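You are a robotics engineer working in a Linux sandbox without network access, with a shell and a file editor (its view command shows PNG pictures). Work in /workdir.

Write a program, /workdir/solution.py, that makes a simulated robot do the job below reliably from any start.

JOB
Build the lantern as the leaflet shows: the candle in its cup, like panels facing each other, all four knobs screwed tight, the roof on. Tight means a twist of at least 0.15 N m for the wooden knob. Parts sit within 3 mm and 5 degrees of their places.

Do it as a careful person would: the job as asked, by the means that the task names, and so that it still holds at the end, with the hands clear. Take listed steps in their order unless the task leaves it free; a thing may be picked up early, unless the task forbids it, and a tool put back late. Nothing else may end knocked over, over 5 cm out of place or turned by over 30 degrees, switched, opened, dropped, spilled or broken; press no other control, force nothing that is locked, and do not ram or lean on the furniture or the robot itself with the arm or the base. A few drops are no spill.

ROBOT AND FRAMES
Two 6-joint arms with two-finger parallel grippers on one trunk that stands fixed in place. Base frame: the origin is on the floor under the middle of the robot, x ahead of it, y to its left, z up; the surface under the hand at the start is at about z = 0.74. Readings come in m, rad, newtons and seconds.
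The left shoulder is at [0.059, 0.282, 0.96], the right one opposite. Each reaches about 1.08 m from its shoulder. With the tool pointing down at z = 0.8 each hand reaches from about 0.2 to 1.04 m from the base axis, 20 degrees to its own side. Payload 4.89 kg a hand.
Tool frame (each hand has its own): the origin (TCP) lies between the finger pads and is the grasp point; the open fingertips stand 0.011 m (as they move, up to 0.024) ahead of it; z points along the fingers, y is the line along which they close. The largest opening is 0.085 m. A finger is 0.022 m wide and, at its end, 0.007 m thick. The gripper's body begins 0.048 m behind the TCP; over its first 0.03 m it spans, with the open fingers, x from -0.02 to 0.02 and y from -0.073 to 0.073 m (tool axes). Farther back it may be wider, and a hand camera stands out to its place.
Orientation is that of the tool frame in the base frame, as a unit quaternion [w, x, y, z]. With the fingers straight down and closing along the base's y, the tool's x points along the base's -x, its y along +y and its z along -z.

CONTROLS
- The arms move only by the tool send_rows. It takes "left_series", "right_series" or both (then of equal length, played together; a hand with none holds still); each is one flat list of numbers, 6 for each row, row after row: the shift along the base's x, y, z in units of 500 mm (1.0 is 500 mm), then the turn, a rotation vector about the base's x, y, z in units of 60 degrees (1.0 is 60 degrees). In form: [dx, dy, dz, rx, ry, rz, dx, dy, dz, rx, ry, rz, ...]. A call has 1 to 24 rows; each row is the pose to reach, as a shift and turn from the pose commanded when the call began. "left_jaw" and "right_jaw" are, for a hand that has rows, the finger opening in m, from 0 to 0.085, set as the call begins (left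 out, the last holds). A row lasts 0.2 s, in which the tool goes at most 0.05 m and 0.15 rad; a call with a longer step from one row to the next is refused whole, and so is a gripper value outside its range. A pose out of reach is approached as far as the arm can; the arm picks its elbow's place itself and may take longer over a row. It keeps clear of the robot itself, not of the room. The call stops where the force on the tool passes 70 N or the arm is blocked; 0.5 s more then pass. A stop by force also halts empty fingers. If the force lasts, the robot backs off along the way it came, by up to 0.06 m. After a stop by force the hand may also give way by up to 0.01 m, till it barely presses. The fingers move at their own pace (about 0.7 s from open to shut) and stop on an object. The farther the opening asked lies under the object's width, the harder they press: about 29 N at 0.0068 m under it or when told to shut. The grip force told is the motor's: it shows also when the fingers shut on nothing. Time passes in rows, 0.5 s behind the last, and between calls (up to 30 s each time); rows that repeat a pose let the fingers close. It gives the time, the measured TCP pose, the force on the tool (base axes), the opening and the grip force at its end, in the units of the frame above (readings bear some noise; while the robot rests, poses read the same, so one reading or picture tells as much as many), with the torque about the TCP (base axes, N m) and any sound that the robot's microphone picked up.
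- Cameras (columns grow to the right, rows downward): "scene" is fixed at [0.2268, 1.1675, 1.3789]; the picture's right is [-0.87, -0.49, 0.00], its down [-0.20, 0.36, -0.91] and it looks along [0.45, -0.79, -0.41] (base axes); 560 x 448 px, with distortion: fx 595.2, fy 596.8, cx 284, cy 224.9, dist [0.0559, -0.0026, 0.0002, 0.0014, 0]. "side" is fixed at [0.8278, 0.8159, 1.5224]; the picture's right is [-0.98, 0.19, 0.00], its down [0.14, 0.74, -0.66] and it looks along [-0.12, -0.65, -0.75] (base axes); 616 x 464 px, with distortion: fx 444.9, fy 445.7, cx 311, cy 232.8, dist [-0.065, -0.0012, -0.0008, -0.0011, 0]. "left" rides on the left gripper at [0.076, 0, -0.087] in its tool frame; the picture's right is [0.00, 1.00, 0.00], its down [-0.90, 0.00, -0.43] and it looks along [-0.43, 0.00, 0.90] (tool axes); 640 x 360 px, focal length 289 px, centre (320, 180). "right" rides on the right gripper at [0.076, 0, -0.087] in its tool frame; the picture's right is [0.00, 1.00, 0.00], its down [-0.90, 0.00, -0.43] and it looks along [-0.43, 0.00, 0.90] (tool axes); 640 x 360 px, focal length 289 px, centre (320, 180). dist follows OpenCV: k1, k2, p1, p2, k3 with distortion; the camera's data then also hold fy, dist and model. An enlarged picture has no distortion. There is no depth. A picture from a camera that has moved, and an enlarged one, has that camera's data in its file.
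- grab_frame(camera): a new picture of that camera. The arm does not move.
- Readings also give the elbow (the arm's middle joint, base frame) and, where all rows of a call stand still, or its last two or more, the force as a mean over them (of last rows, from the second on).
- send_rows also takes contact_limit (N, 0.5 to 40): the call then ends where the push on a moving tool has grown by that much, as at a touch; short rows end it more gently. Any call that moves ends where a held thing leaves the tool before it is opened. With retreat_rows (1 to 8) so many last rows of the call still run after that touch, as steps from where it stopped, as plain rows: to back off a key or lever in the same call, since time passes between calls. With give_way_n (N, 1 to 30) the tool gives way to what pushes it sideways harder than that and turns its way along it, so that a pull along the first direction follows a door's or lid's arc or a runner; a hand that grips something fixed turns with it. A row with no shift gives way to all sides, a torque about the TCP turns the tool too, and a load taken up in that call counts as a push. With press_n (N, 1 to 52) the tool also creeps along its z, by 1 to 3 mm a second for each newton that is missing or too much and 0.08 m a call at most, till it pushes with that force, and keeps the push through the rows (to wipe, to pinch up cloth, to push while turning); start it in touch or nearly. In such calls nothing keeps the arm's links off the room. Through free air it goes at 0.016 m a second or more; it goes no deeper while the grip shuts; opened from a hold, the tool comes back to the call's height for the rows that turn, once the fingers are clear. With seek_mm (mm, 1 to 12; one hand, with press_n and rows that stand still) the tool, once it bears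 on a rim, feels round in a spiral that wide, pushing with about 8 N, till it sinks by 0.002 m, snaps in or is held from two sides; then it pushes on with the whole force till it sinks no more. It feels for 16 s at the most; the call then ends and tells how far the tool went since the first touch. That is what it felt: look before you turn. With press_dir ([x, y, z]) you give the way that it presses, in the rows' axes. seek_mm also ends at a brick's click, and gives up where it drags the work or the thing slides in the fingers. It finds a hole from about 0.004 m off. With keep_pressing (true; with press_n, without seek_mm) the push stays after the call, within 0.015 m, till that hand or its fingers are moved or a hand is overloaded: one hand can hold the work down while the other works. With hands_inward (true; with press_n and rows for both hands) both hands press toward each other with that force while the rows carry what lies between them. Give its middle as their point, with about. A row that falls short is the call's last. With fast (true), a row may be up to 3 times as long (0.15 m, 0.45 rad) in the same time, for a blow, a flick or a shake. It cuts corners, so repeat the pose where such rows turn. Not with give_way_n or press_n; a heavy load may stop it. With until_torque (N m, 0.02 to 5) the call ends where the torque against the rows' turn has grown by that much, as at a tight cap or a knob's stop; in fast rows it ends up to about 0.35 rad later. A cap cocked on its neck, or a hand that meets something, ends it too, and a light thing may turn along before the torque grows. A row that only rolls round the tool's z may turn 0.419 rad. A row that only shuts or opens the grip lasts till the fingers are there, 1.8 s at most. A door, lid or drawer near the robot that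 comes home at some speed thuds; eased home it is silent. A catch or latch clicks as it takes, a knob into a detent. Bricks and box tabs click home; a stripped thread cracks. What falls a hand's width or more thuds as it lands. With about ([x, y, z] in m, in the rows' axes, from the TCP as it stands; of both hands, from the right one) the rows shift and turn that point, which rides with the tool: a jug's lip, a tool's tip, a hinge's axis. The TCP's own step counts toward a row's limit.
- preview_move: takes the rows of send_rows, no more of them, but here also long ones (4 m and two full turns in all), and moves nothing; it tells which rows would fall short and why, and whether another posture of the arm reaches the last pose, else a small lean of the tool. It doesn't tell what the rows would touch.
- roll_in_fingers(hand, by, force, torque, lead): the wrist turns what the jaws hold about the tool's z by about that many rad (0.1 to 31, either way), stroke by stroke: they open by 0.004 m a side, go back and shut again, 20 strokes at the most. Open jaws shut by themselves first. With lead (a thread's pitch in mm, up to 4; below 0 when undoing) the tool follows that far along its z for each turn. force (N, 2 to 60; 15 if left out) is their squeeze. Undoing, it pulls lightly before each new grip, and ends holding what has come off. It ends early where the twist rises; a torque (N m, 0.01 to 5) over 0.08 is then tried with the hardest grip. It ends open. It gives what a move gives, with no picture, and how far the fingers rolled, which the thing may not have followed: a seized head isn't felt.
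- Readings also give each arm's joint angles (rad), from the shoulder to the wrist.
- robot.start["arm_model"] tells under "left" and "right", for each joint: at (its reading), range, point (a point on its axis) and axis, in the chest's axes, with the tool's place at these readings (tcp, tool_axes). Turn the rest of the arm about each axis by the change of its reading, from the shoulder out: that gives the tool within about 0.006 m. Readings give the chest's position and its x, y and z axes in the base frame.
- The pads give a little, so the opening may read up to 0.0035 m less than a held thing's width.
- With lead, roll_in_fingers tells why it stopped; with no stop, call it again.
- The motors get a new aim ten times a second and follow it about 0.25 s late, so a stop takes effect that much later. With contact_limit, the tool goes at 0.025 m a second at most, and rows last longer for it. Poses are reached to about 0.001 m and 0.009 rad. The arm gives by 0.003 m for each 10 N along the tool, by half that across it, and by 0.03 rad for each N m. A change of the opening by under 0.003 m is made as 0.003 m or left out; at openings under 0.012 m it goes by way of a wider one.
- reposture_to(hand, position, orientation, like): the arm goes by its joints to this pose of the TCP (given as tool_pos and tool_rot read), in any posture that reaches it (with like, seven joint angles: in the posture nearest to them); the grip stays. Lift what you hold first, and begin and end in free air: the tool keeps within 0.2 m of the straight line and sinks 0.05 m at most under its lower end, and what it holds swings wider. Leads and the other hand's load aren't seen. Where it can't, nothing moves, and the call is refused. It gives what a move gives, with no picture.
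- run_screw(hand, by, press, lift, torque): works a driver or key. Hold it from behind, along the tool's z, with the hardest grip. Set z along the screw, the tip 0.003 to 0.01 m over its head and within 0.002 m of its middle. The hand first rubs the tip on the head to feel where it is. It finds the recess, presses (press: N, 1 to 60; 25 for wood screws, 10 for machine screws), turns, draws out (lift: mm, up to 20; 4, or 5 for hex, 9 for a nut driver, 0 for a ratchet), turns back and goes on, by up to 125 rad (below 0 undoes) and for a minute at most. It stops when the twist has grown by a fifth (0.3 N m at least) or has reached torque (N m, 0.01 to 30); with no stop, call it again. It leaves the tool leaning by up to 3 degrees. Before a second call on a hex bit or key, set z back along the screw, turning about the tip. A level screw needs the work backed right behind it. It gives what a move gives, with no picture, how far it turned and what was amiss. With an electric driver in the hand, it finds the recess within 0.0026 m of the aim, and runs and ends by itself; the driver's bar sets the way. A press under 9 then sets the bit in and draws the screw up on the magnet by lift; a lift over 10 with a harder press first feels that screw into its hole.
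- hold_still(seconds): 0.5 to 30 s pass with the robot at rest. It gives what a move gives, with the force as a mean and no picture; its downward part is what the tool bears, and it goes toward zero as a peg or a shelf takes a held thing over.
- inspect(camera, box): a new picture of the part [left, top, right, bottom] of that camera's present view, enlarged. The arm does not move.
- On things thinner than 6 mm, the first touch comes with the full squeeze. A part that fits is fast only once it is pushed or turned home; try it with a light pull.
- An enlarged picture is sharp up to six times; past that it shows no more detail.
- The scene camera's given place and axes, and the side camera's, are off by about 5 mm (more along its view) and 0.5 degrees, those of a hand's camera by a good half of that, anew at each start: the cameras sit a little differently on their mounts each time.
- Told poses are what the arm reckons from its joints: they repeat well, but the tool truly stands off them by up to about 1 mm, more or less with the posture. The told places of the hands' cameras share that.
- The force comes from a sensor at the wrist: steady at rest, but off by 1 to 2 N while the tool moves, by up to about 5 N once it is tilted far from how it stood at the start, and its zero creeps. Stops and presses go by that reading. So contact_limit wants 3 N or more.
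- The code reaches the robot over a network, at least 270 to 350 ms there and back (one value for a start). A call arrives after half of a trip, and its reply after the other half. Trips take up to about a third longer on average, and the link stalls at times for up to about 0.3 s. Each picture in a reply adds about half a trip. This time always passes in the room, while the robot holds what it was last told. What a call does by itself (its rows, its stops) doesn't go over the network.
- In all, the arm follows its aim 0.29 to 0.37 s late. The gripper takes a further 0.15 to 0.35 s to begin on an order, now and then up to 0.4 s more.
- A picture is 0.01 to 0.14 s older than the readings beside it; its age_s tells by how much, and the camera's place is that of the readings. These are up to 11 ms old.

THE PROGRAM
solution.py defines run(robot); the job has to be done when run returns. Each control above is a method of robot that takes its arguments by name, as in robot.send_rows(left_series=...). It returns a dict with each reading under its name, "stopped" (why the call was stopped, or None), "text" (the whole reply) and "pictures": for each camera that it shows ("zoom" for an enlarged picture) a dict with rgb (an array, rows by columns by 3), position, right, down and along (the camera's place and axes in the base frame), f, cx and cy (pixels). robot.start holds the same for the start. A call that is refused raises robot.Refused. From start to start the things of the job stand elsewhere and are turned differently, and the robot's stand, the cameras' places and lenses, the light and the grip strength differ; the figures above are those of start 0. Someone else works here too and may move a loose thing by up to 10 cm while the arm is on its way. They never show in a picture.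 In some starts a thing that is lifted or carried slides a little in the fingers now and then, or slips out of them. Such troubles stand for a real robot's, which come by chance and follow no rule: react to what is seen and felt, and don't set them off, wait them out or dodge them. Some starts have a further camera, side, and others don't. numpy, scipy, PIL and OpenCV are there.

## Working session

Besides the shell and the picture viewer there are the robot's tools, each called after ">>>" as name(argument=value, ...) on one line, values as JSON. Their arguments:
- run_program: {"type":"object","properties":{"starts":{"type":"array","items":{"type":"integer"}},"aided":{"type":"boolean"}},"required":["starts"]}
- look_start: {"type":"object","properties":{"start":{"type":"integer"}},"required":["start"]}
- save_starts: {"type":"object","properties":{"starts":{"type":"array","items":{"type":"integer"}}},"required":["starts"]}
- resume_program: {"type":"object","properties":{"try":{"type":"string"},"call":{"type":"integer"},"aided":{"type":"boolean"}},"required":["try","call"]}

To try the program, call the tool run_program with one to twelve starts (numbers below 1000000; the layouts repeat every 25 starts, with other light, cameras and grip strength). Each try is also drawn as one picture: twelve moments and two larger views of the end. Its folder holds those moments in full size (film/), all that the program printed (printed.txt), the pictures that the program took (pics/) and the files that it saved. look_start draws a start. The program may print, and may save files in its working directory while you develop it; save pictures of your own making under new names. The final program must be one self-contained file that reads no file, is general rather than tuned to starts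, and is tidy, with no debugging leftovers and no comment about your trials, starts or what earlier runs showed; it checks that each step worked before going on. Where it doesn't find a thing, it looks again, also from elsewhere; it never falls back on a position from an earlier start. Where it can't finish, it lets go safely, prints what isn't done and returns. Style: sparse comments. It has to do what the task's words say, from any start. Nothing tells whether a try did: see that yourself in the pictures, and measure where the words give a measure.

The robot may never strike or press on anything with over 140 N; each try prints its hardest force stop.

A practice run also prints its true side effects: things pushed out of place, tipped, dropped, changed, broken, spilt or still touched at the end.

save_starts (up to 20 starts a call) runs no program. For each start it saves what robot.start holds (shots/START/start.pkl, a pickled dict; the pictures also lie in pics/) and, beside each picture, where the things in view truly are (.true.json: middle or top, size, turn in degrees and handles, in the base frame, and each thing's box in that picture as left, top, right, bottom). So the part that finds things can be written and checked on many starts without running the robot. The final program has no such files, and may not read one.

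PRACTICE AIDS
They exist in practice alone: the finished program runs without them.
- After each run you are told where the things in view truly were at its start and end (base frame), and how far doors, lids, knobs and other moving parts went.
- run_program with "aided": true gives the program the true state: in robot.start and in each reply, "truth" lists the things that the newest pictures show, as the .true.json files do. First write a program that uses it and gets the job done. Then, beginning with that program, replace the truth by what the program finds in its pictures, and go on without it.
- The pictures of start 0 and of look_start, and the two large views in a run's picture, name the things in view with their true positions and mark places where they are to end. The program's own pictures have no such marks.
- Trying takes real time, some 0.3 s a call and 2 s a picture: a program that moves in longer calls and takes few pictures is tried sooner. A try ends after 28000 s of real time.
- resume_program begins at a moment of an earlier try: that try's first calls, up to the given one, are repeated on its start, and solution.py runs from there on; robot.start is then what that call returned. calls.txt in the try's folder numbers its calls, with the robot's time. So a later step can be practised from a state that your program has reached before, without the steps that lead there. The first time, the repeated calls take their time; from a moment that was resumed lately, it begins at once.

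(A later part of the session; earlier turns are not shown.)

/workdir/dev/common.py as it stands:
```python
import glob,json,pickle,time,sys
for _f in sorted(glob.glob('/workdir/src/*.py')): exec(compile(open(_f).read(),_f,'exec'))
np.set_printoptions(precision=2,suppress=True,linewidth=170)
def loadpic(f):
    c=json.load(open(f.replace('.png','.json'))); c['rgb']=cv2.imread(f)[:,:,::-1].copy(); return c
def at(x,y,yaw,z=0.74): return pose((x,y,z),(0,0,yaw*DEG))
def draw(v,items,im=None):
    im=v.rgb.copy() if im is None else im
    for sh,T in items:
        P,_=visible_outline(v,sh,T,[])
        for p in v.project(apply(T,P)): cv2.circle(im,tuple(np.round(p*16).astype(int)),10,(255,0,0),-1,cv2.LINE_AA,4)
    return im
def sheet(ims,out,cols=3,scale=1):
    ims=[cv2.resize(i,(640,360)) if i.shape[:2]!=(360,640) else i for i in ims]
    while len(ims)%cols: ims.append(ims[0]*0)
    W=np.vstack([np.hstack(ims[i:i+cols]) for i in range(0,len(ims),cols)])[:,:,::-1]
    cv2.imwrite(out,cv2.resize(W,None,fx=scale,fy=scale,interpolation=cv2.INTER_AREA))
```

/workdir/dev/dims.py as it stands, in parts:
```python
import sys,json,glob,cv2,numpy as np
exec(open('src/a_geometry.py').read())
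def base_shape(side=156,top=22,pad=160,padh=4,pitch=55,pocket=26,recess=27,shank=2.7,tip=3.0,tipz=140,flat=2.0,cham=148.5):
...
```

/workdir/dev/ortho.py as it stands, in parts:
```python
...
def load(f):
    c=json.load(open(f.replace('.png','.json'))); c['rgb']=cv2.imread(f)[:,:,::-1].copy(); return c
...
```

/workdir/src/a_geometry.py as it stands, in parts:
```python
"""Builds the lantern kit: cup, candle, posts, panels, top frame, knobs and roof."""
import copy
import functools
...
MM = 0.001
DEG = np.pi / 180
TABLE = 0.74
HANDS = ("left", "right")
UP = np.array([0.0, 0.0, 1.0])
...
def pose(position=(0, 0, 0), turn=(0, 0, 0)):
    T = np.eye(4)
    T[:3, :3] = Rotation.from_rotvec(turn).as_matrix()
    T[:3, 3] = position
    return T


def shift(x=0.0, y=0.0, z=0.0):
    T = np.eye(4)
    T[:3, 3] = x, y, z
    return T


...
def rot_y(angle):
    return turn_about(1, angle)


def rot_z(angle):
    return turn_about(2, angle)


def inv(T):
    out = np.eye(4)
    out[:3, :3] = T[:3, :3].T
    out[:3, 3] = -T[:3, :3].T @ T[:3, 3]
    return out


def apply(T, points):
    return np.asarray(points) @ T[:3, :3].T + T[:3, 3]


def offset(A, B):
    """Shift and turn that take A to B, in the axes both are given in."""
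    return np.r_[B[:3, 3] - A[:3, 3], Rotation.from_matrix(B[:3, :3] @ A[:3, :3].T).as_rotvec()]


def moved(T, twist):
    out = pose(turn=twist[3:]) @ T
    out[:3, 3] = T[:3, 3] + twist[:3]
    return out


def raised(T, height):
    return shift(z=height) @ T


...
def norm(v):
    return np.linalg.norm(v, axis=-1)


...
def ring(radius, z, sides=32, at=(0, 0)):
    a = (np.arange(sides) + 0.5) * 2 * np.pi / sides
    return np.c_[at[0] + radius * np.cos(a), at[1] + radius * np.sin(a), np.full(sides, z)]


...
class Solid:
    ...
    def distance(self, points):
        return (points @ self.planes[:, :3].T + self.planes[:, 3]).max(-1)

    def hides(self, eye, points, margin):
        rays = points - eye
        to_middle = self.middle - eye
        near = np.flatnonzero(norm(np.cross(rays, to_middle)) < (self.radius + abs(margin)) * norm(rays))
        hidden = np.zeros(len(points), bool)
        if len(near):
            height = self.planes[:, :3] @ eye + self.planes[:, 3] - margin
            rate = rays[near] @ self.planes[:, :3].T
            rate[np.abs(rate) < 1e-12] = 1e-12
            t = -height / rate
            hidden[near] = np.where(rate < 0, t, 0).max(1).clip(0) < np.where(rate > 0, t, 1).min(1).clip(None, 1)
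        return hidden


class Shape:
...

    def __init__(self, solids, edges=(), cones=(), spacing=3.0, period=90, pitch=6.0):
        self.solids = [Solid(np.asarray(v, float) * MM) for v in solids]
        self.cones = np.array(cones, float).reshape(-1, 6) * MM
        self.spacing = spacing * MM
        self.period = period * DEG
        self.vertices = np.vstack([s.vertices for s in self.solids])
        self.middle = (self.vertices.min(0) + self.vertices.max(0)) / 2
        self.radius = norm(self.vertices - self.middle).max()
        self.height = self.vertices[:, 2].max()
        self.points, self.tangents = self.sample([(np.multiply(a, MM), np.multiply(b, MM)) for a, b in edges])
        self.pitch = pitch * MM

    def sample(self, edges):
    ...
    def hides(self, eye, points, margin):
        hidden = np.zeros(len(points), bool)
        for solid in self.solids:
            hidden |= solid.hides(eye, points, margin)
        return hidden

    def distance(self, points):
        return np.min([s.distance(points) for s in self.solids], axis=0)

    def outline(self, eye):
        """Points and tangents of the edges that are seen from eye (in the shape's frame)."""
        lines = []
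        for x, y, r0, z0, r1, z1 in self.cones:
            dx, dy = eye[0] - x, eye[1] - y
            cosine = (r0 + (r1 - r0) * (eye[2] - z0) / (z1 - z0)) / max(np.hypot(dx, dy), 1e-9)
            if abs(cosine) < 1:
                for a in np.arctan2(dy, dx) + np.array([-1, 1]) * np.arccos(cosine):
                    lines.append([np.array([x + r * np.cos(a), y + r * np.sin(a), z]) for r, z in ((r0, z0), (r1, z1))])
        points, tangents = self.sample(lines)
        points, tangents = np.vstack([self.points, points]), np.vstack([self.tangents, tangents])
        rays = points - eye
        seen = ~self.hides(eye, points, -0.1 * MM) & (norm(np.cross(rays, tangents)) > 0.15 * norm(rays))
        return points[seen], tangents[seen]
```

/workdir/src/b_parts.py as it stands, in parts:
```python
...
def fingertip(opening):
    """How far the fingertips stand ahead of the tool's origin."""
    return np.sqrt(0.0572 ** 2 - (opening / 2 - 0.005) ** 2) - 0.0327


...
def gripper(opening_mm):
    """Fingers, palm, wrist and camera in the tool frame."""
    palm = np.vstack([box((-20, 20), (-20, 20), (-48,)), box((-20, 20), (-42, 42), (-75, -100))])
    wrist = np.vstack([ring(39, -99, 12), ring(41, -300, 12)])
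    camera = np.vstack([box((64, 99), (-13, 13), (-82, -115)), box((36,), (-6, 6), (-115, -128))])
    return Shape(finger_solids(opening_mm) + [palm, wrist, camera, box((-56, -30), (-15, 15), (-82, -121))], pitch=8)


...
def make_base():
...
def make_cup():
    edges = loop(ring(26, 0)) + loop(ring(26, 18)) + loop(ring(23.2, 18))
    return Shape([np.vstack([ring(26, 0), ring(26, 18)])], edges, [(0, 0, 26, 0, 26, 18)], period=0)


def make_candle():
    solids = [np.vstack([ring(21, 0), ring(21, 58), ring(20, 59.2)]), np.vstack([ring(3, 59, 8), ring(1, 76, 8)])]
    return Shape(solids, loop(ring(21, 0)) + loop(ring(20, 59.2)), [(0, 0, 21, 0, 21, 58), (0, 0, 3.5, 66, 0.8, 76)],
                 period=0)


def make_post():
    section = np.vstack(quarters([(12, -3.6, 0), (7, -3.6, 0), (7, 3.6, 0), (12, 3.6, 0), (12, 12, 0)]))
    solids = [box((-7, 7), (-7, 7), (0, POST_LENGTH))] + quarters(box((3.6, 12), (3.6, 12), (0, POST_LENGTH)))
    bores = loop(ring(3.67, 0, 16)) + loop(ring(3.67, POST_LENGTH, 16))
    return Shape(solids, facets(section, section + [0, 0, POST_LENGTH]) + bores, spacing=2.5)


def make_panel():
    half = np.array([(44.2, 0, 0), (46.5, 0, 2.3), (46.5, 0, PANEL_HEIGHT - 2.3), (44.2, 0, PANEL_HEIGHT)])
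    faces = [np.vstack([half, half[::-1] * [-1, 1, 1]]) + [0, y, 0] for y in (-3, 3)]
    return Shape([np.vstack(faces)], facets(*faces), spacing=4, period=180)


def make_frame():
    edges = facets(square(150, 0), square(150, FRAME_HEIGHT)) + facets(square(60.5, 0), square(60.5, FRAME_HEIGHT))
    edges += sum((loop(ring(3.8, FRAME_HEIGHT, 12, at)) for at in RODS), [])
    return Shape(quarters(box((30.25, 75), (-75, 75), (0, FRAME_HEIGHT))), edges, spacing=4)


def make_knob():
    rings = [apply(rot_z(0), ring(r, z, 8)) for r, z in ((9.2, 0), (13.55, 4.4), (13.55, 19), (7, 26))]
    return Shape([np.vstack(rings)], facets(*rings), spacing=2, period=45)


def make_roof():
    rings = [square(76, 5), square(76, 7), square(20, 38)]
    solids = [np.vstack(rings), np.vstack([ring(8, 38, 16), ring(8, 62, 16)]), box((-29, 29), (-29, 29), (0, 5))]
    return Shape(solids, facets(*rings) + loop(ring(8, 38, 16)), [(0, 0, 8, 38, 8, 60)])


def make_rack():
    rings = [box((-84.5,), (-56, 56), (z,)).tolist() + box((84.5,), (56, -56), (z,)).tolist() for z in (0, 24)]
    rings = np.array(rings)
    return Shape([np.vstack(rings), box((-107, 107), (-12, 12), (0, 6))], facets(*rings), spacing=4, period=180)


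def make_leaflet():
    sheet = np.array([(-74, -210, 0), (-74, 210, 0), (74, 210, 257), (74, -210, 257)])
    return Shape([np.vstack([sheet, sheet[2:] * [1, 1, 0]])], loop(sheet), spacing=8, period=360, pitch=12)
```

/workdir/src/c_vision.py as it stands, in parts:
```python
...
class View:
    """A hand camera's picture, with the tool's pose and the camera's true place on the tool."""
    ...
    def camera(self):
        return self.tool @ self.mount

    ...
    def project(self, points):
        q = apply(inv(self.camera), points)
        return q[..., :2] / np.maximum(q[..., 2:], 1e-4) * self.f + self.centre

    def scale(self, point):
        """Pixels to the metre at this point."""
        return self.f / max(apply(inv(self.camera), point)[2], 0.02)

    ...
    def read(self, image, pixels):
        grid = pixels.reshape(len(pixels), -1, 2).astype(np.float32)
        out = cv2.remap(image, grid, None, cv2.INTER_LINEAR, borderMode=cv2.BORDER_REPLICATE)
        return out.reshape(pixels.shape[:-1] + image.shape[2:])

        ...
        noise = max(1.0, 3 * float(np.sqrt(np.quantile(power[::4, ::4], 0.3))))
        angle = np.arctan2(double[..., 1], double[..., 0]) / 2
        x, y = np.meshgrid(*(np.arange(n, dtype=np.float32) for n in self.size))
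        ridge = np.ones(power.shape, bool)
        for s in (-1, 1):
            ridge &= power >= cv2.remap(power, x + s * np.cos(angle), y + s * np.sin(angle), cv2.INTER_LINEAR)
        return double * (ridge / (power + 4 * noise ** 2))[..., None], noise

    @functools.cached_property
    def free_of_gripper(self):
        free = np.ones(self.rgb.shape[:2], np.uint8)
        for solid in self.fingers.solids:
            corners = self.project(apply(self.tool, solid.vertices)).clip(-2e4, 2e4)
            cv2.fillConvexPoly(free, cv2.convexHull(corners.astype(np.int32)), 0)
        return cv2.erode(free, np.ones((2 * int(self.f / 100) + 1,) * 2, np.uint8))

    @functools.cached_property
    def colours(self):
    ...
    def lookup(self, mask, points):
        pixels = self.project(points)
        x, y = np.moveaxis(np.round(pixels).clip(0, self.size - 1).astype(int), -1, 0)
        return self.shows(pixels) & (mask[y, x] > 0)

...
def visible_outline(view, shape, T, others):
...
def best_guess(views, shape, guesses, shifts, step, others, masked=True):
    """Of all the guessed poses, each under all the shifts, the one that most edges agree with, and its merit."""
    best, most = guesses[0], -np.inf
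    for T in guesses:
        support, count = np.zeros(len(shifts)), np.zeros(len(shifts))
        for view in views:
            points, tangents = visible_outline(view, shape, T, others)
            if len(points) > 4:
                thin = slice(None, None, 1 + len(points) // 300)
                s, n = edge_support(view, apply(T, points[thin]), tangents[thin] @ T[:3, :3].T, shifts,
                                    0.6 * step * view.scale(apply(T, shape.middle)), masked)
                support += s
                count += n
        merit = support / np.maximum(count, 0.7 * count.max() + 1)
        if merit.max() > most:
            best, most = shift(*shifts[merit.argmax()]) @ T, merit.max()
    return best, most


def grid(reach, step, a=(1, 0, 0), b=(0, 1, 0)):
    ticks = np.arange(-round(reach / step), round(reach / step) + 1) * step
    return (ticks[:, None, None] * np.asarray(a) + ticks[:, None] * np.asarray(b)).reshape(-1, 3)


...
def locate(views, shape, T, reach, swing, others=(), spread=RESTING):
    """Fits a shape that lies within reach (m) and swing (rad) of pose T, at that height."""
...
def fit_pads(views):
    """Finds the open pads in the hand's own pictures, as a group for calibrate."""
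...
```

View /workdir/m1.png

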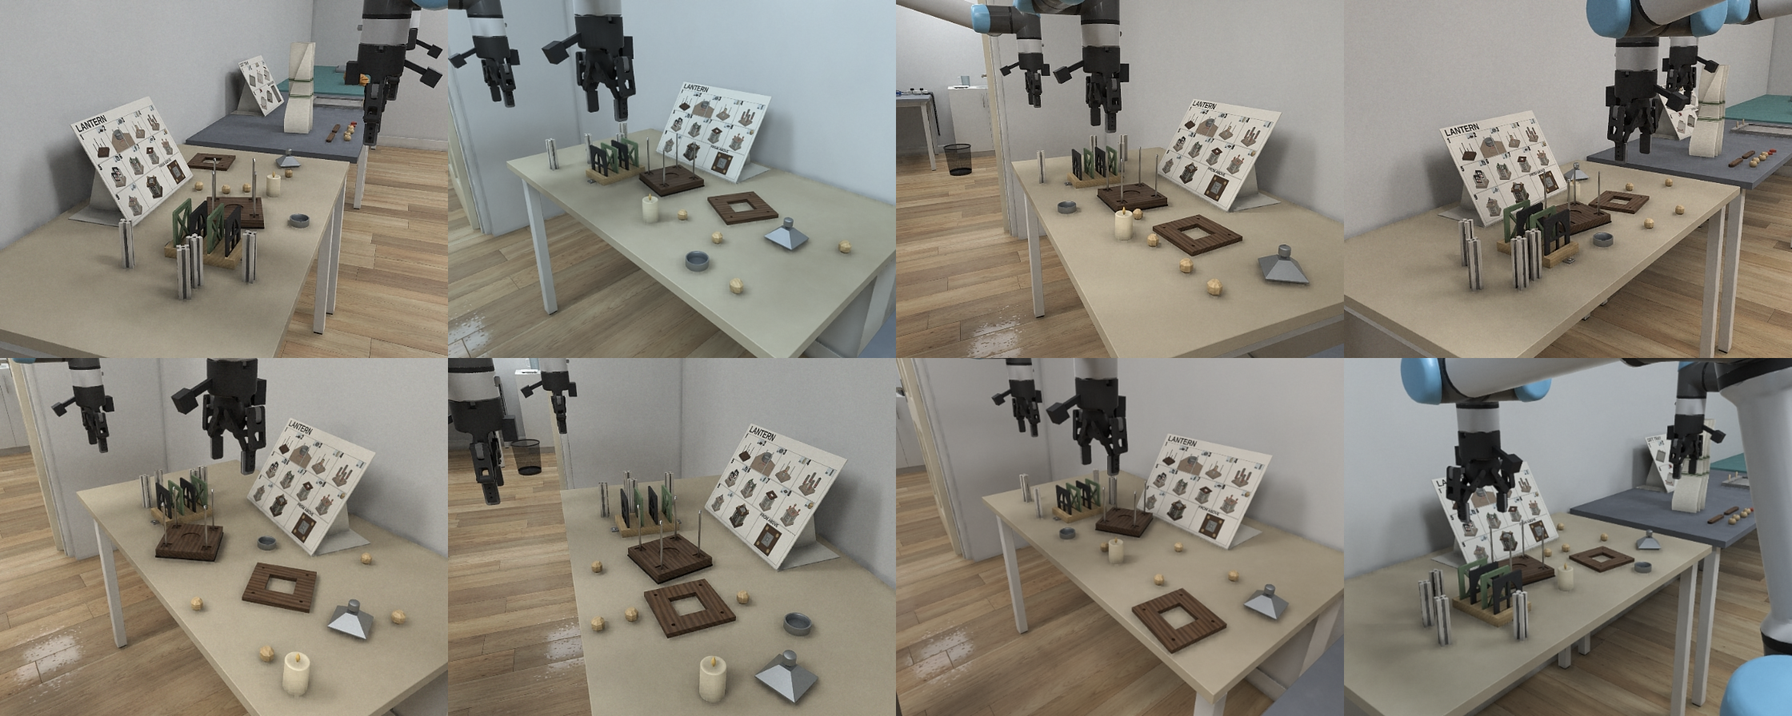

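```bash
cd /workdir && python3 - <<'E'
s=open('src/a_geometry.py').read()
a=s.index('    @functools.cached_property\n    def skin'); b=s.index('    def hides(self, eye, points, margin):\n        hidden = np.zeros(len(points), bool)\n        for solid')
s=s[:a]+s[b:]
s=s.replace("spacing=3.0, period=90, pitch=6.0):","spacing=3.0, period=90):").replace("        self.pitch = pitch * MM\n","")
s=s.replace('''        self.middle = (self.vertices.min(0)''','''        self.planes = np.vstack([s.planes for s in self.solids])
        self.first_vertices = np.cumsum([0] + [len(s.vertices) for s in self.solids[:-1]])
        self.first_planes = np.cumsum([0] + [len(s.planes) for s in self.solids[:-1]])
        self.middle = (self.vertices.min(0)''')
s=s.replace('''    def outline(self, eye):''','''    def separations(self, other, T):
        """How far each solid of the other shape, at pose T, stays beyond a face of each of these."""
        heights = self.planes[:, :3] @ apply(T, other.vertices).T + self.planes[:, 3:]
        return np.maximum.reduceat(np.minimum.reduceat(heights, other.first_vertices, 1), self.first_planes, 0)

    def outline(self, eye):''')
s+='''

def gap(a, A, b, B):
    """A lower bound on the distance between two shapes."""
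    T = inv(A) @ B
    rough = norm(apply(T, b.middle) - a.middle) - a.radius - b.radius
    return rough if rough > 0.03 else np.maximum(a.separations(b, T), b.separations(a, inv(T)).T).min()


def lowest(shape, T):
    return (shape.vertices @ T[2, :3]).min() + T[2, 3]


def highest(shape, T):
    return (shape.vertices @ T[2, :3]).max() + T[2, 3]


def line(A, B, step=0.035, turn=0.11):
    """Poses on the straight way from A (left out) to B."""
    twist = offset(A, B)
    count = int(max(norm(twist[:3]) / step, norm(twist[3:]) / turn)) + 1
    return [moved(A, twist * (k + 1) / count) for k in range(count)]
'''
open('src/a_geometry.py','w').write(s)
s=open('src/b_parts.py').read()
s=s.replace(", pitch=8)",")").replace(", period=360, pitch=12)",", period=360)")
s=s.replace("[apply(rot_z(0), ring(r, z, 8)) for","[ring(r, z, 8) for")
s+='''

class Kind:
    """A sort of thing. Its colour is given against the table's; its sites are poses whose y the jaws close along."""

    def __init__(self, name, shape, colour, count=1, width=0.0, sites=(), bites=(), tipped=()):
        self.name, self.shape, self.colour, self.count, self.width = name, shape, np.array(colour), count, width * MM
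        self.turns = np.array([rot_z(a) for a in np.arange(0, 6.28, shape.period or 15 * DEG)])
        self.rests = [(np.eye(4), shape.period)] + [(self.resting(T), 2 * np.pi) for T in tipped]
        grasps, costs = [], []
        for turn, (rank, site), flip, tilt, (shallow, bite) in itertools.product(
                self.turns, enumerate(sites), (0, np.pi), np.arange(48) * 7.5 * DEG, enumerate(bites)):
            grasps.append(turn @ site @ rot_y(tilt) @ rot_z(flip) @ shift(z=bite * MM - fingertip(self.width)))
            costs.append(0.1 * rank + 0.3 * shallow)
        single = np.unique(np.round(grasps, 4) + 0.0, axis=0, return_index=True)[1]
        self.grasps, self.costs = np.array(grasps)[single], np.array(costs)[single]

    def resting(self, T):
        x, y, _ = apply(T, self.shape.middle)
        return shift(-x, -y, -lowest(self.shape, T)) @ T


def site(x=0.0, y=0.0, z=0.0):
    return shift(x * MM, y * MM, z * MM)


LEAFLET = Kind("leaflet", make_leaflet(), (0.0, -0.13, -0.02))
RACK = Kind("rack", make_rack(), (-0.48, 0.2, 0.03))
BASE = Kind("base", make_base(), (-0.79, 0.17, -0.04), 1, 5.5, [rot_z(45 * DEG) @ site(y=76.5, z=128)], [18])
CUP = Kind("cup", make_cup(), (-0.35, -0.2, -0.03), 1, 52, [site(z=10)], [4.5, 2, -0.5])
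CANDLE = Kind("candle", make_candle(), (0.04, 0.03, 0.01), 1, 42, [site(z=42)], [13, 6])
POST = Kind("post", make_post(), (-0.19, -0.07, -0.02), 4, 24, [site(z=94)], [14, 7])
ARCHED, CROSSED = (Kind(name, make_panel(), colour, 2, 6, [site(x, 0, 96) for x in (0, 18, -18)], [12, 6])
                   for name, colour in (("arched panel", (-1.1, -0.1, -0.03)), ("crossed panel", (-0.68, -0.03, 0.12))))
FRAME = Kind("top frame", make_frame(), (-0.65, 0.2, -0.04), 1, 44.75, [site(x, 52.6, 6) for x in (0, 10, -10)],
             [4.4, 3, 1.5, 0, -1.5])
KNOB = Kind("knob", make_knob(), (-0.06, 0.2, 0.03), 4, 25, [site(z=12)], [8.5, 5, 2])
ROOF = Kind("roof", make_roof(), (-0.2, -0.17, -0.03), 1, 16, [site(z=51)], [11, 7, 4])
SLOTS = [site(x, 0, 6) @ rot_z(np.pi / 2) for x in (-63, -21, 21, 63)]
'''
open('src/b_parts.py','w').write(s)
E
cat > src/d_search.py <<'E'


# ---------------------------------------------------------------- finding things

CELL = 3 * MM
CELLS = np.dstack(np.meshgrid(np.arange(0.45, 1.35, CELL), np.arange(-0.9, 0.9, CELL), [TABLE], indexing="ij"))
TINT_AXES = np.array([[1, 1, 1], [3, 0, -3], [-1.5, 3, -1.5]]) / 3
TINT_SPREAD = np.array([0.35, 0.07, 0.04])


def likeness(view, kind, colours):
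    return np.exp(-0.5 * norm(((colours - view.bare[1]) @ TINT_AXES.T - kind.colour) / TINT_SPREAD) ** 2)


def colour_match(views, kind, T, others):
    """How well the colour inside a shape's outline suits its kind (0 to 1)."""
    shares = []
    for view in views:
        points = visible_outline(view, kind.shape, T, others)[0]
        if len(points) > 10:
            pixels = view.project(apply(T, kind.shape.middle + 0.8 * (points - kind.shape.middle)))
            shares.append(likeness(view, kind, np.median(view.read(view.colours, pixels), axis=0)))
    return np.median(shares) if shares else 0.0


def footprint(shape, T):
    """The bounding lines of a shape's shadow on the table."""
    return ConvexHull(apply(T, shape.vertices)[:, :2]).equations


def outside(lines, points):
    return (points[..., :2] @ lines[:, :2].T + lines[:, 2]).max(-1)


def clear_views(views, point, others, most=5):
    """The nearest views in which nothing hides this point."""
    point = np.array([point])
    views = [v for v in views if v.lookup(v.free_of_gripper, point)[0] and not any(
        shape.hides(apply(inv(T), v.camera[:3, 3]), apply(inv(T), point), 0)[0] for shape, T in others)]
    return sorted(views, key=lambda v: -v.scale(point[0]))[:most]


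class Survey:
    """Views of the whole table, and where in them it is bare."""

    def __init__(self, views):
        self.views = views
        bare = sum(v.lookup(v.bare[0], CELLS).astype(int) for v in views)
        rows, columns = (np.flatnonzero((bare >= 2).sum(axis) > 0.15 / CELL) for axis in (1, 0))
        self.corners = CELLS[rows[0], columns[0], :2] - 4 * MM, CELLS[rows[-1], columns[-1], :2] + 4 * MM
        self.room = ndimage.distance_transform_edt(bare == 0) * CELL
        self.room[((CELLS[..., :2] < self.corners[0]) | (CELLS[..., :2] > self.corners[1])).any(-1)] = 0

    def spots(self, kind, rest, stride, others):
        """The cells where a thing may lie: not bare, not taken by another, and of its colour."""
        inner = -footprint(kind.shape, rest)[:, 2].max()
        spots = CELLS[::stride, ::stride][self.room[::stride, ::stride] > 0.8 * inner]
        for other in others:
            spots = spots[outside(footprint(*other), spots) > 0.5 * inner]
        if len(spots) and stride == 1:
            middles = spots + apply(rest, kind.shape.middle)
            suits = [likeness(v, kind, v.read(v.colours, v.project(middles))) * v.lookup(v.free_of_gripper, middles)
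                     for v in self.views]
            spots = spots[np.sort(suits, axis=0)[-2] > 0.3]
        return spots

    def search(self, kind, rests, others, tries):
        """The best fits of a kind in any of these resting poses; each has a score from edges and colour."""
        shape, guesses = kind.shape, []
        for rest, period in rests:
            width = norm(apply(rest, shape.vertices)[:, :2]).max()
            stride = 1 + (width > 0.08) + (width > 0.2)
            spots = self.spots(kind, rest, stride, others)
            tiles = np.floor(spots[:, :2] / (0.04 * stride)) @ [1000, 1]
            turns = np.linspace(0, period, 1 + int(period * width / (1.6 * stride * CELL)), endpoint=False)
            for tile in np.unique(tiles):
                middle = spots[tiles == tile].mean(0)
                near = clear_views(self.views, middle + apply(rest, shape.middle), others)
                if len(near) > 1:
                    poses = [shift(*middle) @ rot_z(turn) @ rest for turn in turns]
                    T, merit = best_guess(near, shape, poses, spots[tiles == tile] - middle, stride * CELL, others)
                    guesses.append((merit * np.sqrt(colour_match(near, kind, T, others)), T, near,
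                                    1.5 * stride * CELL / width * (period > 0)))
        fits = []
        for _, T, near, swing in sorted(guesses, key=lambda guess: -guess[0])[:tries]:
            fits.append(locate(near, shape, T, 4 * MM, swing, others))
            fits[-1].score = (fits[-1].quality * min(1, fits[-1].count / (0.6 * len(shape.points)))
                              * np.sqrt(colour_match(near, kind, fits[-1].pose, others)))
        return sorted(fits, key=lambda fit: -fit.score)
E
python3 - <<'E'
s=open('/workdir/src/c_vision.py').read()
s=s.replace('''        out = cv2.remap(image, grid, None, cv2.INTER_LINEAR, borderMode=cv2.BORDER_REPLICATE)
''','''        out = np.vstack([cv2.remap(image, grid[k:k + 30000], None, cv2.INTER_LINEAR, borderMode=cv2.BORDER_REPLICATE)
                         for k in range(0, len(grid), 30000)])
''')
s=s.replace("merit = support / np.maximum(count, 0.7 * count.max() + 1)","merit = support / np.maximum(count, max(0.7 * count.max(), 0.2 * min(len(shape.points), 300) * len(views)))")
open('/workdir/src/c_vision.py','w').write(s)
E
cat > dev/find.py <<'E'
t0=__import__('time').time()
exec(open('/workdir/dev/common.py').read()); print('load',time.time()-t0,[len(k.grasps) for k in (BASE,CUP,POST,ARCHED,FRAME,KNOB,ROOF)])
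M=pickle.load(open('dev/mounts.pkl','rb')); ims=[]
K=[('leaflet',LEAFLET),('lantern base',BASE),('rack',RACK),('top frame',FRAME),('lantern roof',ROOF),('candle cup',CUP),('corner post',POST),('flameless candle',CANDLE),('wooden knob',KNOB)]
for s in map(int,sys.argv[1:]):
    d,tr=pickle.load(open(f'runs/006_start{s}/data.pkl','rb'))
    sv=Survey([View(p,M[s,h],w) for t,h,p,w in d if t=='survey']); print(s,sv.corners)
    others=[]
    for name,k in K:
        t0=time.time(); n=k.count
        fits=sv.search(k,k.rests[:1],others,3+2*n); got=[]
        out=''
        for f in fits:
            if any(norm(f.pose[:3,3]-g.pose[:3,3])<0.02 for g in got): continue
            e=min([norm(f.pose[:2,3]-t['centre'][:2]) for t in tr if t['name']==name]+[0.999])
            out+=f' [{f.score:.2f} q{f.quality:.2f} e{e*1000:.0f}]'; got.append(f)
        for f in got[:n]:
            others.append((k.shape,f.pose))
            if name=='rack': others+=[(ARCHED.shape,f.pose@S) for S in SLOTS]
        print(f'  {name:17s} {time.time()-t0:.1f}s',out)
E
python3 dev/find.py 4 6 16 19
```

```text
load 0.5970978736877441 [384, 3456, 384, 576, 5760, 1152, 576]
4 (array([ 0.59, -0.5 ]), array([1.27, 0.69]))
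  leaflet           2.1s  [0.60 q0.91 e999] [0.07 q0.24 e999] [0.05 q0.16 e999] [0.04 q0.22 e999] [0.03 q0.14 e999]
  lantern base      3.2s  [0.58 q0.61 e1] [0.20 q0.21 e222] [0.17 q0.19 e35]
  rack              2.6s  [0.61 q0.63 e999] [0.46 q0.52 e999] [0.33 q0.39 e999] [0.16 q0.34 e999] [0.15 q0.43 e999]
  top frame         0.9s  [0.50 q0.53 e1] [0.11 q0.12 e37]
  lantern roof      1.7s  [0.45 q0.47 e2] [0.08 q0.14 e115]
  candle cup        0.5s  [0.49 q0.54 e1] [0.04 q0.22 e880]
  corner post       10.1s  [0.71 q0.73 e1] [0.71 q0.72 e0] [0.69 q0.71 e1] [0.68 q0.70 e0] [0.28 q0.33 e22]
  flameless candle  0.9s  [0.60 q0.63 e1] [0.14 q0.15 e343] [0.13 q0.13 e197] [0.12 q0.13 e519]
  wooden knob       2.1s  [0.40 q0.41 e1] [0.40 q0.41 e1] [0.40 q0.40 e1] [0.38 q0.39 e113] [0.03 q0.26 e384] [0.03 q0.16 e228]
6 (array([ 0.59, -0.7 ]), array([1.28, 0.5 ]))
  leaflet           3.1s  [0.55 q0.59 e999] [0.19 q0.24 e999]
  lantern base      3.4s  [0.51 q0.52 e1] [0.24 q0.29 e108] [0.21 q0.24 e218]
  rack              3.0s  [0.50 q0.53 e999] [0.41 q0.44 e999] [0.23 q0.27 e999] [0.18 q0.33 e999] [0.15 q0.33 e999]
  top frame         1.3s  [0.62 q0.62 e1] [0.32 q0.32 e28]
  lantern roof      2.4s  [0.49 q0.51 e3] [0.20 q0.21 e22]
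  candle cup        0.3s  [0.66 q0.70 e1] [0.02 q0.20 e448]
  corner post       9.4s  [0.61 q0.63 e1] [0.58 q0.61 e0] [0.57 q0.61 e1] [0.53 q0.56 e1] [0.30 q0.36 e21]
  flameless candle  1.3s  [0.68 q0.69 e1] [0.23 q0.24 e136]
  wooden knob       2.6s  [0.61 q0.62 e1] [0.60 q0.62 e1] [0.59 q0.60 e2] [0.56 q0.58 e136]
16 (array([ 0.59, -0.5 ]), array([1.27, 0.69]))
  leaflet           2.2s  [0.71 q0.89 e999] [0.20 q0.44 e999] [0.07 q0.16 e999] [0.06 q0.19 e999]
  lantern base      3.1s  [0.56 q0.57 e1] [0.18 q0.18 e35] [0.16 q0.24 e499]
  rack              2.9s  [0.50 q0.53 e999] [0.44 q0.46 e999] [0.26 q0.34 e999] [0.26 q0.33 e999] [0.07 q0.37 e999]
  top frame         0.8s  [0.29 q0.55 e1] [0.10 q0.32 e44]
  lantern roof      1.7s  [0.50 q0.53 e2] [0.13 q0.13 e36]
  candle cup        0.3s  [0.58 q0.64 e1]
  corner post       11.7s  [0.63 q0.64 e0] [0.62 q0.65 e1] [0.59 q0.61 e1] [0.55 q0.67 e1] [0.20 q0.26 e111]
  flameless candle  1.1s  [0.54 q0.60 e1] [0.19 q0.21 e167]
  wooden knob       2.6s  [0.59 q0.59 e2] [0.55 q0.57 e193] [0.50 q0.50 e1] [0.48 q0.51 e1]
19 (array([ 0.59, -0.59]), array([1.27, 0.64]))
  leaflet           2.6s  [0.56 q0.64 e999] [0.29 q0.34 e999] [0.16 q0.21 e999] [0.16 q0.22 e999]
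  lantern base      3.2s  [0.48 q0.52 e0] [0.15 q0.17 e216]
  rack              2.5s  [0.51 q0.57 e999] [0.50 q0.53 e999] [0.28 q0.37 e999] [0.12 q0.29 e999] [0.10 q0.24 e999]
  top frame         1.3s  [0.38 q0.38 e2]
  lantern roof      1.9s  [0.35 q0.37 e2] [0.05 q0.13 e204]
  candle cup        0.5s  [0.39 q0.43 e1] [0.03 q0.27 e692]
  corner post       10.6s  [0.64 q0.71 e1] [0.59 q0.62 e0] [0.56 q0.62 e2] [0.55 q0.66 e1] [0.32 q0.41 e21]
  flameless candle  1.1s  [0.37 q0.40 e3] [0.21 q0.30 e622] [0.17 q0.17 e138] [0.15 q0.16 e246]
  wooden knob       2.5s  [0.38 q0.39 e3] [0.35 q0.36 e123] [0.34 q0.34 e3] [0.29 q0.30 e2] [0.15 q0.20 e978] [0.13 q0.20 e872] [0.12 q0.18 e873] [0.10 q0.18 e892]
```

```bash
cd /workdir && cat > src/e_arm.py <<'E'


# ---------------------------------------------------------------- the arms

SHOULDER = np.array([0.06, 0.42, 0.96])
UPPER_ARM, FOREARM, SIDESTEP, WRIST, TOOL = 0.425, 0.392, 0.134, 0.1, 0.2418
DOWN = rot_y(np.pi)
ROW_UNITS = np.array([0.5] * 3 + [60 * DEG] * 3)
WIDE_OPEN = 0.085


class Trouble(Exception):
    """Things are not as they were thought to be."""


def dot(a, b):
    return (a * b).sum(-1)


class Arm:
    """The geometry of one arm, with the elbow up."""

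    def __init__(self, name):
        self.name = name
        self.side = 1 if name == "left" else -1
        self.mirror = np.array([1, self.side, 1])
        self.shoulder = SHOULDER * self.mirror

    def joints(self, T):
        x, z, position = (T[..., :3, k] * self.mirror for k in (0, 2, 3))
        wrist = position - TOOL * z - SHOULDER
        swing = np.arctan2(wrist[..., 1], wrist[..., 0]) + np.arcsin(SIDESTEP / norm(wrist[..., :2]).clip(SIDESTEP))
        ahead = np.stack([np.cos(swing), np.sin(swing), 0 * swing], -1)
        across = np.cross(UP, ahead)
        link = np.cross(z, across)
        link /= norm(link).clip(1e-9)[..., None]
        out, up = dot(wrist - WRIST * link, ahead), (wrist - WRIST * link)[..., 2]
        elbow = np.arccos(((out ** 2 + up ** 2 - UPPER_ARM ** 2 - FOREARM ** 2) / (2 * UPPER_ARM * FOREARM)).clip(-1, 1))
        lift = np.arctan2(out, up) - np.arctan2(FOREARM * np.sin(elbow), UPPER_ARM + FOREARM * np.cos(elbow))
        return np.stack([swing, lift, elbow, np.arctan2(-link[..., 2], dot(link, ahead)),
                         np.arccos(-dot(z, across).clip(-1, 1)),
                         np.arctan2(-dot(x, np.cross(link, z)), -dot(x, link))], -1)

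    def forward(self, joints):
        """The tool's pose, and points along the forearm and wrist."""
        swing, lift, elbow, pitch, bend, roll = joints
        ahead = np.array([np.cos(swing), np.sin(swing), 0])
        across = np.cross(UP, ahead)
        link = np.cos(pitch) * ahead - np.sin(pitch) * UP
        z = np.sin(bend) * np.cross(across, link) - np.cos(bend) * across
        x = -np.cos(roll) * link - np.sin(roll) * np.cross(link, z)
        steps = [SHOULDER + UPPER_ARM * (np.sin(lift) * ahead + np.cos(lift) * UP)]
        steps += [FOREARM / 8 * (np.sin(lift + elbow) * ahead + np.cos(lift + elbow) * UP)] * 8
        steps += [-SIDESTEP / 3 * across] * 3 + [WRIST / 2 * link] * 2
        points = np.cumsum(steps, axis=0) * self.mirror
        x, z = x * self.mirror, z * self.mirror
        T = np.eye(4)
        T[:3] = np.c_[x, np.cross(z, x), z, points[-1] + TOOL * z]
        return T, points

    def strain(self, T):
        """0 where a pose is easy, about 1 at the end of a joint's range, infinite beyond."""
        _, _, elbow, _, bend, roll = np.moveaxis(self.joints(T), -1, 0)
        strain = ((35 - elbow / DEG).clip(0) / 24) ** 2 + ((np.abs(roll) - 2.0).clip(0) / 1.2) ** 2
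        return np.where((elbow > 10 * DEG) & (np.abs(roll) < 2.97) & (np.sin(bend) > 0.35), strain, np.inf)

    def pulled_in(self, T):
        """The pose, drawn toward the shoulder as far as it takes to reach it."""
        inward = (self.shoulder - T[:3, 3]) * [1, 1, 0]
        options = np.array([shift(*(k * 4 * MM * inward / norm(inward))) @ T for k in range(60)])
        return options[np.argmax(self.joints(options)[:, 2] > 14 * DEG)]

    def sweep(self, A, B):
        """Poses on the way from A (left out) to B, with the joints turning evenly."""
        a, b = self.joints(A), self.joints(B)
        count = int(max(norm(B[:3, 3] - A[:3, 3]) / 0.04, np.abs(b - a).max() / 0.12)) + 1
        while True:
            poses = [self.forward(a + (b - a) * k / count)[0] for k in range(count + 1)]
            if max(norm(offset(P, Q).reshape(2, 3) / [[0.042], [0.125]]).max() for P, Q in zip(poses, poses[1:])) <= 1:
                return poses[1:]
            count += 1 + count // 8


class Hand(Arm):
    """An arm with its gripper and camera; grip is the held thing's pose in the tool frame."""

    def __init__(self, robot, name):
        super().__init__(name)
        self.robot = robot
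        self.mount = MOUNT.copy()
        self.held = self.grip = None
        self.note(robot.start)

    def note(self, reply):
        w, x, y, z = reply[f"{self.name}_tool_rot"]
        self.pose = pose(reply[f"{self.name}_tool_pos"], Rotation.from_quat([x, y, z, w]).as_rotvec())
        self.opening = reply[f"{self.name}_grip_width"]
        self.force = np.array(reply[f"{self.name}_force"])
        self.torque = np.array(reply[f"{self.name}_ft_torque"])
        self.stopped = reply["stopped"]
        if self.held and self.opening < self.held.kind.width - min(5 * MM, 0.7 * self.held.kind.width):
            name, self.held = self.held.kind.name, None
            raise Trouble(f"the {name} is not in the fingers")
        return reply

    def follow(self, poses, jaw=None, **options):
        """Moves through the poses; tells whether it got to the end without a stop."""
        if jaw is not None:
            options[f"{self.name}_jaw"] = float(np.clip(jaw, 0, WIDE_OPEN))
        for k in range(0, len(poses), 22):
            rows = np.ravel([offset(self.pose, T) / ROW_UNITS for T in poses[k:k + 22]])
            self.note(self.robot.send_rows(**{f"{self.name}_series": rows.tolist()}, **options))
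            dbg(self, 'rows', len(poses[k:k + 22]), options, poses[k:k + 22][-1])  # dbg
            if self.stopped:
                return False
        return True

    def move(self, poses, **options):
        if not self.follow(poses, **options):
            raise Trouble(f"the {self.name} hand was stopped ({self.stopped})")

    def settle_at(self, T):
        self.move(line(self.pose, T, 0.01, 0.05) + [T])

    def set_jaw(self, opening):
        self.follow([self.pose], jaw=opening)

    def view(self, picture):
        return View(picture, self.mount, self.opening)

    def look(self):
        view = self.view(self.robot.grab_frame(camera=self.name)["pictures"][self.name])
        self.pose = view.tool
        return view

    def enlarge(self, box):
        return self.view(self.robot.inspect(camera=self.name, box=[int(v) for v in box])["pictures"]["zoom"])

    def close_up(self, wide, points):
        """An enlarged picture of these points, from where the wide view was just taken."""
        pixels = wide.project(points).clip(0, wide.size)
        middle, half = (pixels.max(0) + pixels.min(0)) / 2, np.ptp(pixels, axis=0) / 2 + 8
        half = wide.size * np.clip((half / wide.size).max(), 1 / 10, 1 / 2)
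        middle = middle.clip(half, wide.size - half)
        return self.enlarge([*(middle - half), *(middle + half)])

    def calibrate(self):
        """Finds the camera's true place from its view of the open fingers; tells whether that worked."""
        group = fit_pads([self.enlarge(box) for box in ((50, 205, 290, 340), (350, 205, 590, 340))])
        dbg('calibrate', self.name, group[0][0].quality)  # dbg
        if group[0][0].quality > 0.65:
            calibrate(self.mount, [group])
        return group[0][0].quality > 0.65
E
cat > src/f_plan.py <<'E'


# ---------------------------------------------------------------- the table and the ways across it

CRUISE = TABLE + 0.17
ARM_RADIUS = 0.062
LIFT = 0.025


class Thing:
    """Something on the table. Once built in, seat is its pose in the base's frame."""

    def __init__(self, kind, T):
        self.kind, self.shape, self.pose, self.seat = kind, kind.shape, T, None


Transfer = collections.namedtuple("Transfer", "hand thing grasp opening target hover cost")


def tilt_cost(T):
    """Nothing for a tool that points down; infinite where it leans too far or its jaws don't close level."""
    tilt = np.arccos((-T[..., 2, 2]).clip(-1, 1))
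    return np.where((tilt < 54 * DEG) & (np.abs(T[..., 2, 1]) < 0.2), 1.5 * tilt ** 2 + 0.3 * tilt, np.inf)


class Scene:
    def __init__(self):
        self.things = []
        self.corners = None

    def all(self, *kinds):
        return [thing for thing in self.things if thing.kind in kinds]

    def loose(self, *kinds):
        return [thing for thing in self.all(*kinds) if thing.seat is None]

    def built(self, *kinds):
        return [thing for thing in self.all(*kinds) if thing.seat is not None]

    @property
    def base(self):
        return self.all(BASE)[0]

    def put(self, thing, T):
        thing.pose = T
        for part in self.things:
            if thing.kind is BASE and part.seat is not None:
                part.pose = T @ part.seat

    def bodies(self, *without):
        return [(thing.shape, thing.pose) for thing in self.things if thing not in without]

    def clearance(self, hand, T, opening, bodies, load=None):
        """The room round the arm at tool pose T, and round its load (a shape and its grip)."""
        shape = gripper(round(max(opening, 0) / MM))
        if lowest(shape, T) < TABLE + 1.2 * MM:
            return -1.0
        points = hand.forward(hand.joints(T))[1]
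        points = points[points[:, 2] < TABLE + 0.22 + ARM_RADIUS]
        least = min([0.03, *(points[:, 2] - TABLE - ARM_RADIUS)])
        for body in bodies:
            least = min(least, gap(shape, T, *body))
            if load:
                least = min(least, gap(load[0], T @ load[1], *body))
            if len(points):
                least = min(least, body[0].distance(apply(inv(body[1]), points)).min() - ARM_RADIUS)
        return least

    def room_along(self, hand, poses, opening, bodies, load=None, needed=0.0):
        if not np.isfinite(hand.strain(np.array(poses))).all():
            return -1.0
        least = 1.0
        for T in poses:
            least = min(least, self.clearance(hand, T, opening, bodies, load))
            if least < needed:
                break
        return least

    def route(self, hand, start, goal, opening, bodies, load=None, tries=40):
        """Poses that lead up, over everything and down to the goal, or None."""
        ends = min(self.clearance(hand, T, opening, bodies, load) for T in (start, goal))
        needed = min(0.012, 0.6 * ends) if ends > 0 else ends - MM
        shapes = [(gripper(round(max(opening, 0) / MM)), np.eye(4))] + [load] * bool(load)
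        rises = [max(0, CRUISE - min(lowest(shape, T @ grip) for shape, grip in shapes)) for T in (start, goal)]
        if norm(goal[:3, 3] - start[:3, 3]) < 0.05:
            rises, rises_far = [0, 0], rises
        else:
            rises_far = rises
        dice = np.random.default_rng(0)
        for attempt in range(tries):
            noise = dice.normal(size=(2, 6)) * [0.025, 0.025, 0.01, 0.2, 0.2, 0.2] * (attempt > 3)
            first, last = (hand.pulled_in(moved(raised(T, rise + 0.025 * (attempt % 4)), twist))
                           for T, rise, twist in zip((start, goal), rises_far if attempt else rises, noise))
            if not np.isfinite(hand.strain(np.array([first, last]))).all():
                continue
            poses = line(start, first) + hand.sweep(first, last) + line(last, goal)
            fine = [T for A, B in zip([start] + poses, poses) for T in line(A, B, 0.013, 0.06)]
            if self.room_along(hand, fine, opening, bodies, load, needed) >= needed:
                return poses
        return None

    def standoff(self, hand, thing, grasp):
        """Where the hand waits over a thing, with the fingers clear of it."""
        T = thing.pose @ grasp
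        return hand.pulled_in(raised(T, min(0.075, highest(thing.shape, thing.pose) - T[2, 3] + 0.05)))

    def room_to_take(self, hand, thing, grasp):
        """The least room on the way down to a thing and up with it, and the opening to come with."""
        T, others = thing.pose @ grasp, self.bodies(thing)
        room = self.room_along(hand, [T, raised(T, LIFT)], thing.kind.width, others, needed=MM)
        if room < MM:
            return room, 0.0
        way = line(self.standoff(hand, thing, grasp), T, 0.012)[::-1]
        options = []
        for spare in (0.016, 0.009):
            opening = thing.kind.width + spare
            own = min(gap(gripper(round(opening / MM)), P, thing.shape, thing.pose) for P in way)
            options.append((min(room, self.room_along(hand, way, opening, others, needed=MM), 3 * own - 4 * MM,
                                0.6 * spare), opening))
        return max(options)

    def room_to_leave(self, hand, thing, grasp, target, hover):
        T = target @ grasp
        way = [T] + line(T, raised(T, hover), 0.015)
        return self.room_along(hand, way, thing.kind.width + 0.008, self.bodies(thing), needed=0.7 * MM)

    def plan(self, hands, thing, targets, hover, upright=False, surcharge=None, patience=400):
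        """The best way for one hand to take a thing straight to one of the target poses, or None."""
        kind, options = thing.kind, []
        for hand in hands:
            picks = thing.pose @ kind.grasps
            costs = kind.costs + tilt_cost(picks) + np.maximum(hand.strain(picks), hand.strain(raised(picks, LIFT)))
            costs += 0.03 * np.abs(hand.joints(picks)[:, 5] - hand.joints(hand.pose)[5])
            costs[(picks[:, 2, :3] @ gripper(round(kind.width / MM)).vertices.T).min(1) + picks[:, 2, 3]
                  < TABLE + 1.2 * MM] = np.inf
            usable = np.flatnonzero(np.isfinite(costs))
            places = np.array(targets)[:, None] @ kind.grasps[usable]
            total = (costs[usable] + tilt_cost(places) + 0.03 * np.abs(hand.joints(places)[..., 5])
                     + np.maximum(hand.strain(places), hand.strain(raised(places, hover))))
            total[upright & (places[..., 2, 2] > -0.999)] = np.inf
            options += [(total[t, g], hand, usable[g], t) for t, g in zip(*np.nonzero(np.isfinite(total)))]
        best = None
        taking = functools.cache(lambda hand, g: self.room_to_take(hand, thing, kind.grasps[g]))
        for cost, hand, g, t in sorted(options, key=lambda option: option[0]):
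            if patience < 0 or (best and cost > best.cost - 0.1):
                break
            room, opening = taking(hand, g)
            if room < MM:
                continue
            patience -= 1 + 5 * bool(best)
            grasp, target = kind.grasps[g], targets[t]
            cost += 0.6 * max(0, 1 - room / 0.009)
            if (best and cost > best.cost) or self.room_to_leave(hand, thing, grasp, target, hover) < 0.7 * MM:
                continue
            patience -= 10
            if self.route(hand, raised(thing.pose @ grasp, LIFT), raised(target @ grasp, hover), kind.width,
                          self.bodies(thing), (thing.shape, inv(grasp)), tries=10):
                best = Transfer(hand, thing, grasp, opening, target, hover, cost)
        return best

    def free_spots(self, thing, hands, keep_out=()):
        """Roomy places on the table within easy reach of one of the hands, the handiest first."""
        size = norm(thing.shape.vertices[:, :2]).max()
        spots = CELLS[::5, ::5].reshape(-1, 3)
        room = np.minimum(spots[:, :2] - self.corners[0], self.corners[1] - spots[:, :2]).min(1) + 0.02
        for shape, T in self.bodies(thing) + list(keep_out):
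            room = np.minimum(room, outside(footprint(shape, T), spots) - 0.2 * (highest(shape, T) - TABLE))
        reach = np.min([norm(spots[:, :2] - hand.shoulder[:2]) for hand in hands], axis=0)
        costs = norm(spots - thing.pose[:3, 3]) + 3 * (reach - 0.8).clip(0) + 6 * (size + 0.04 - room).clip(0)
        chosen = []
        for spot in spots[[k for k in np.argsort(costs) if room[k] > size + 0.005 and reach[k] < 0.89]]:
            if all(norm(spot - other) > 0.05 for other in chosen):
                chosen.append(spot)
        return chosen[:14]
E
sed -i 's/^import copy$/import collections\nimport copy/' src/a_geometry.py
cat > /tmp/t.py <<'E'
dbg=print
exec(open('/workdir/dev/common.py').read())
st=pickle.load(open('shots/0/start.pkl','rb'))
class R: start=st
for n in HANDS:
    h=Hand(R,n); q=h.joints(h.pose); print(q,st[n+'_joint angles'])
    for k in range(3):
        q2=q+np.random.uniform(-.4,.4,6); T,p=h.forward(q2); print(np.abs(h.joints(T)-q2).max(), np.linalg.det(T[:3,:3]))
E
python3 /tmp/t.py
```

```text
[-0.01 -0.14  1.89 -0.    1.57  0.01] [0.007, -0.145, 0.0, 1.885, 1.742, 1.573, 0.007]
1.3322676295501878e-15 1.0000000000000002
1.3322676295501878e-15 0.9999999999999999
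9.992007221626409e-16 0.9999999999999999
[-0.32  0.43  1.4   0.    1.57  0.32] [0.321, 0.431, 0.0, 1.398, 1.829, 1.571, 0.319]
3.3306690738754696e-16 1.0000000000000007
1.9984014443252818e-15 1.0000000000000002
2.220446049250313e-16 1.0000000000000002
```

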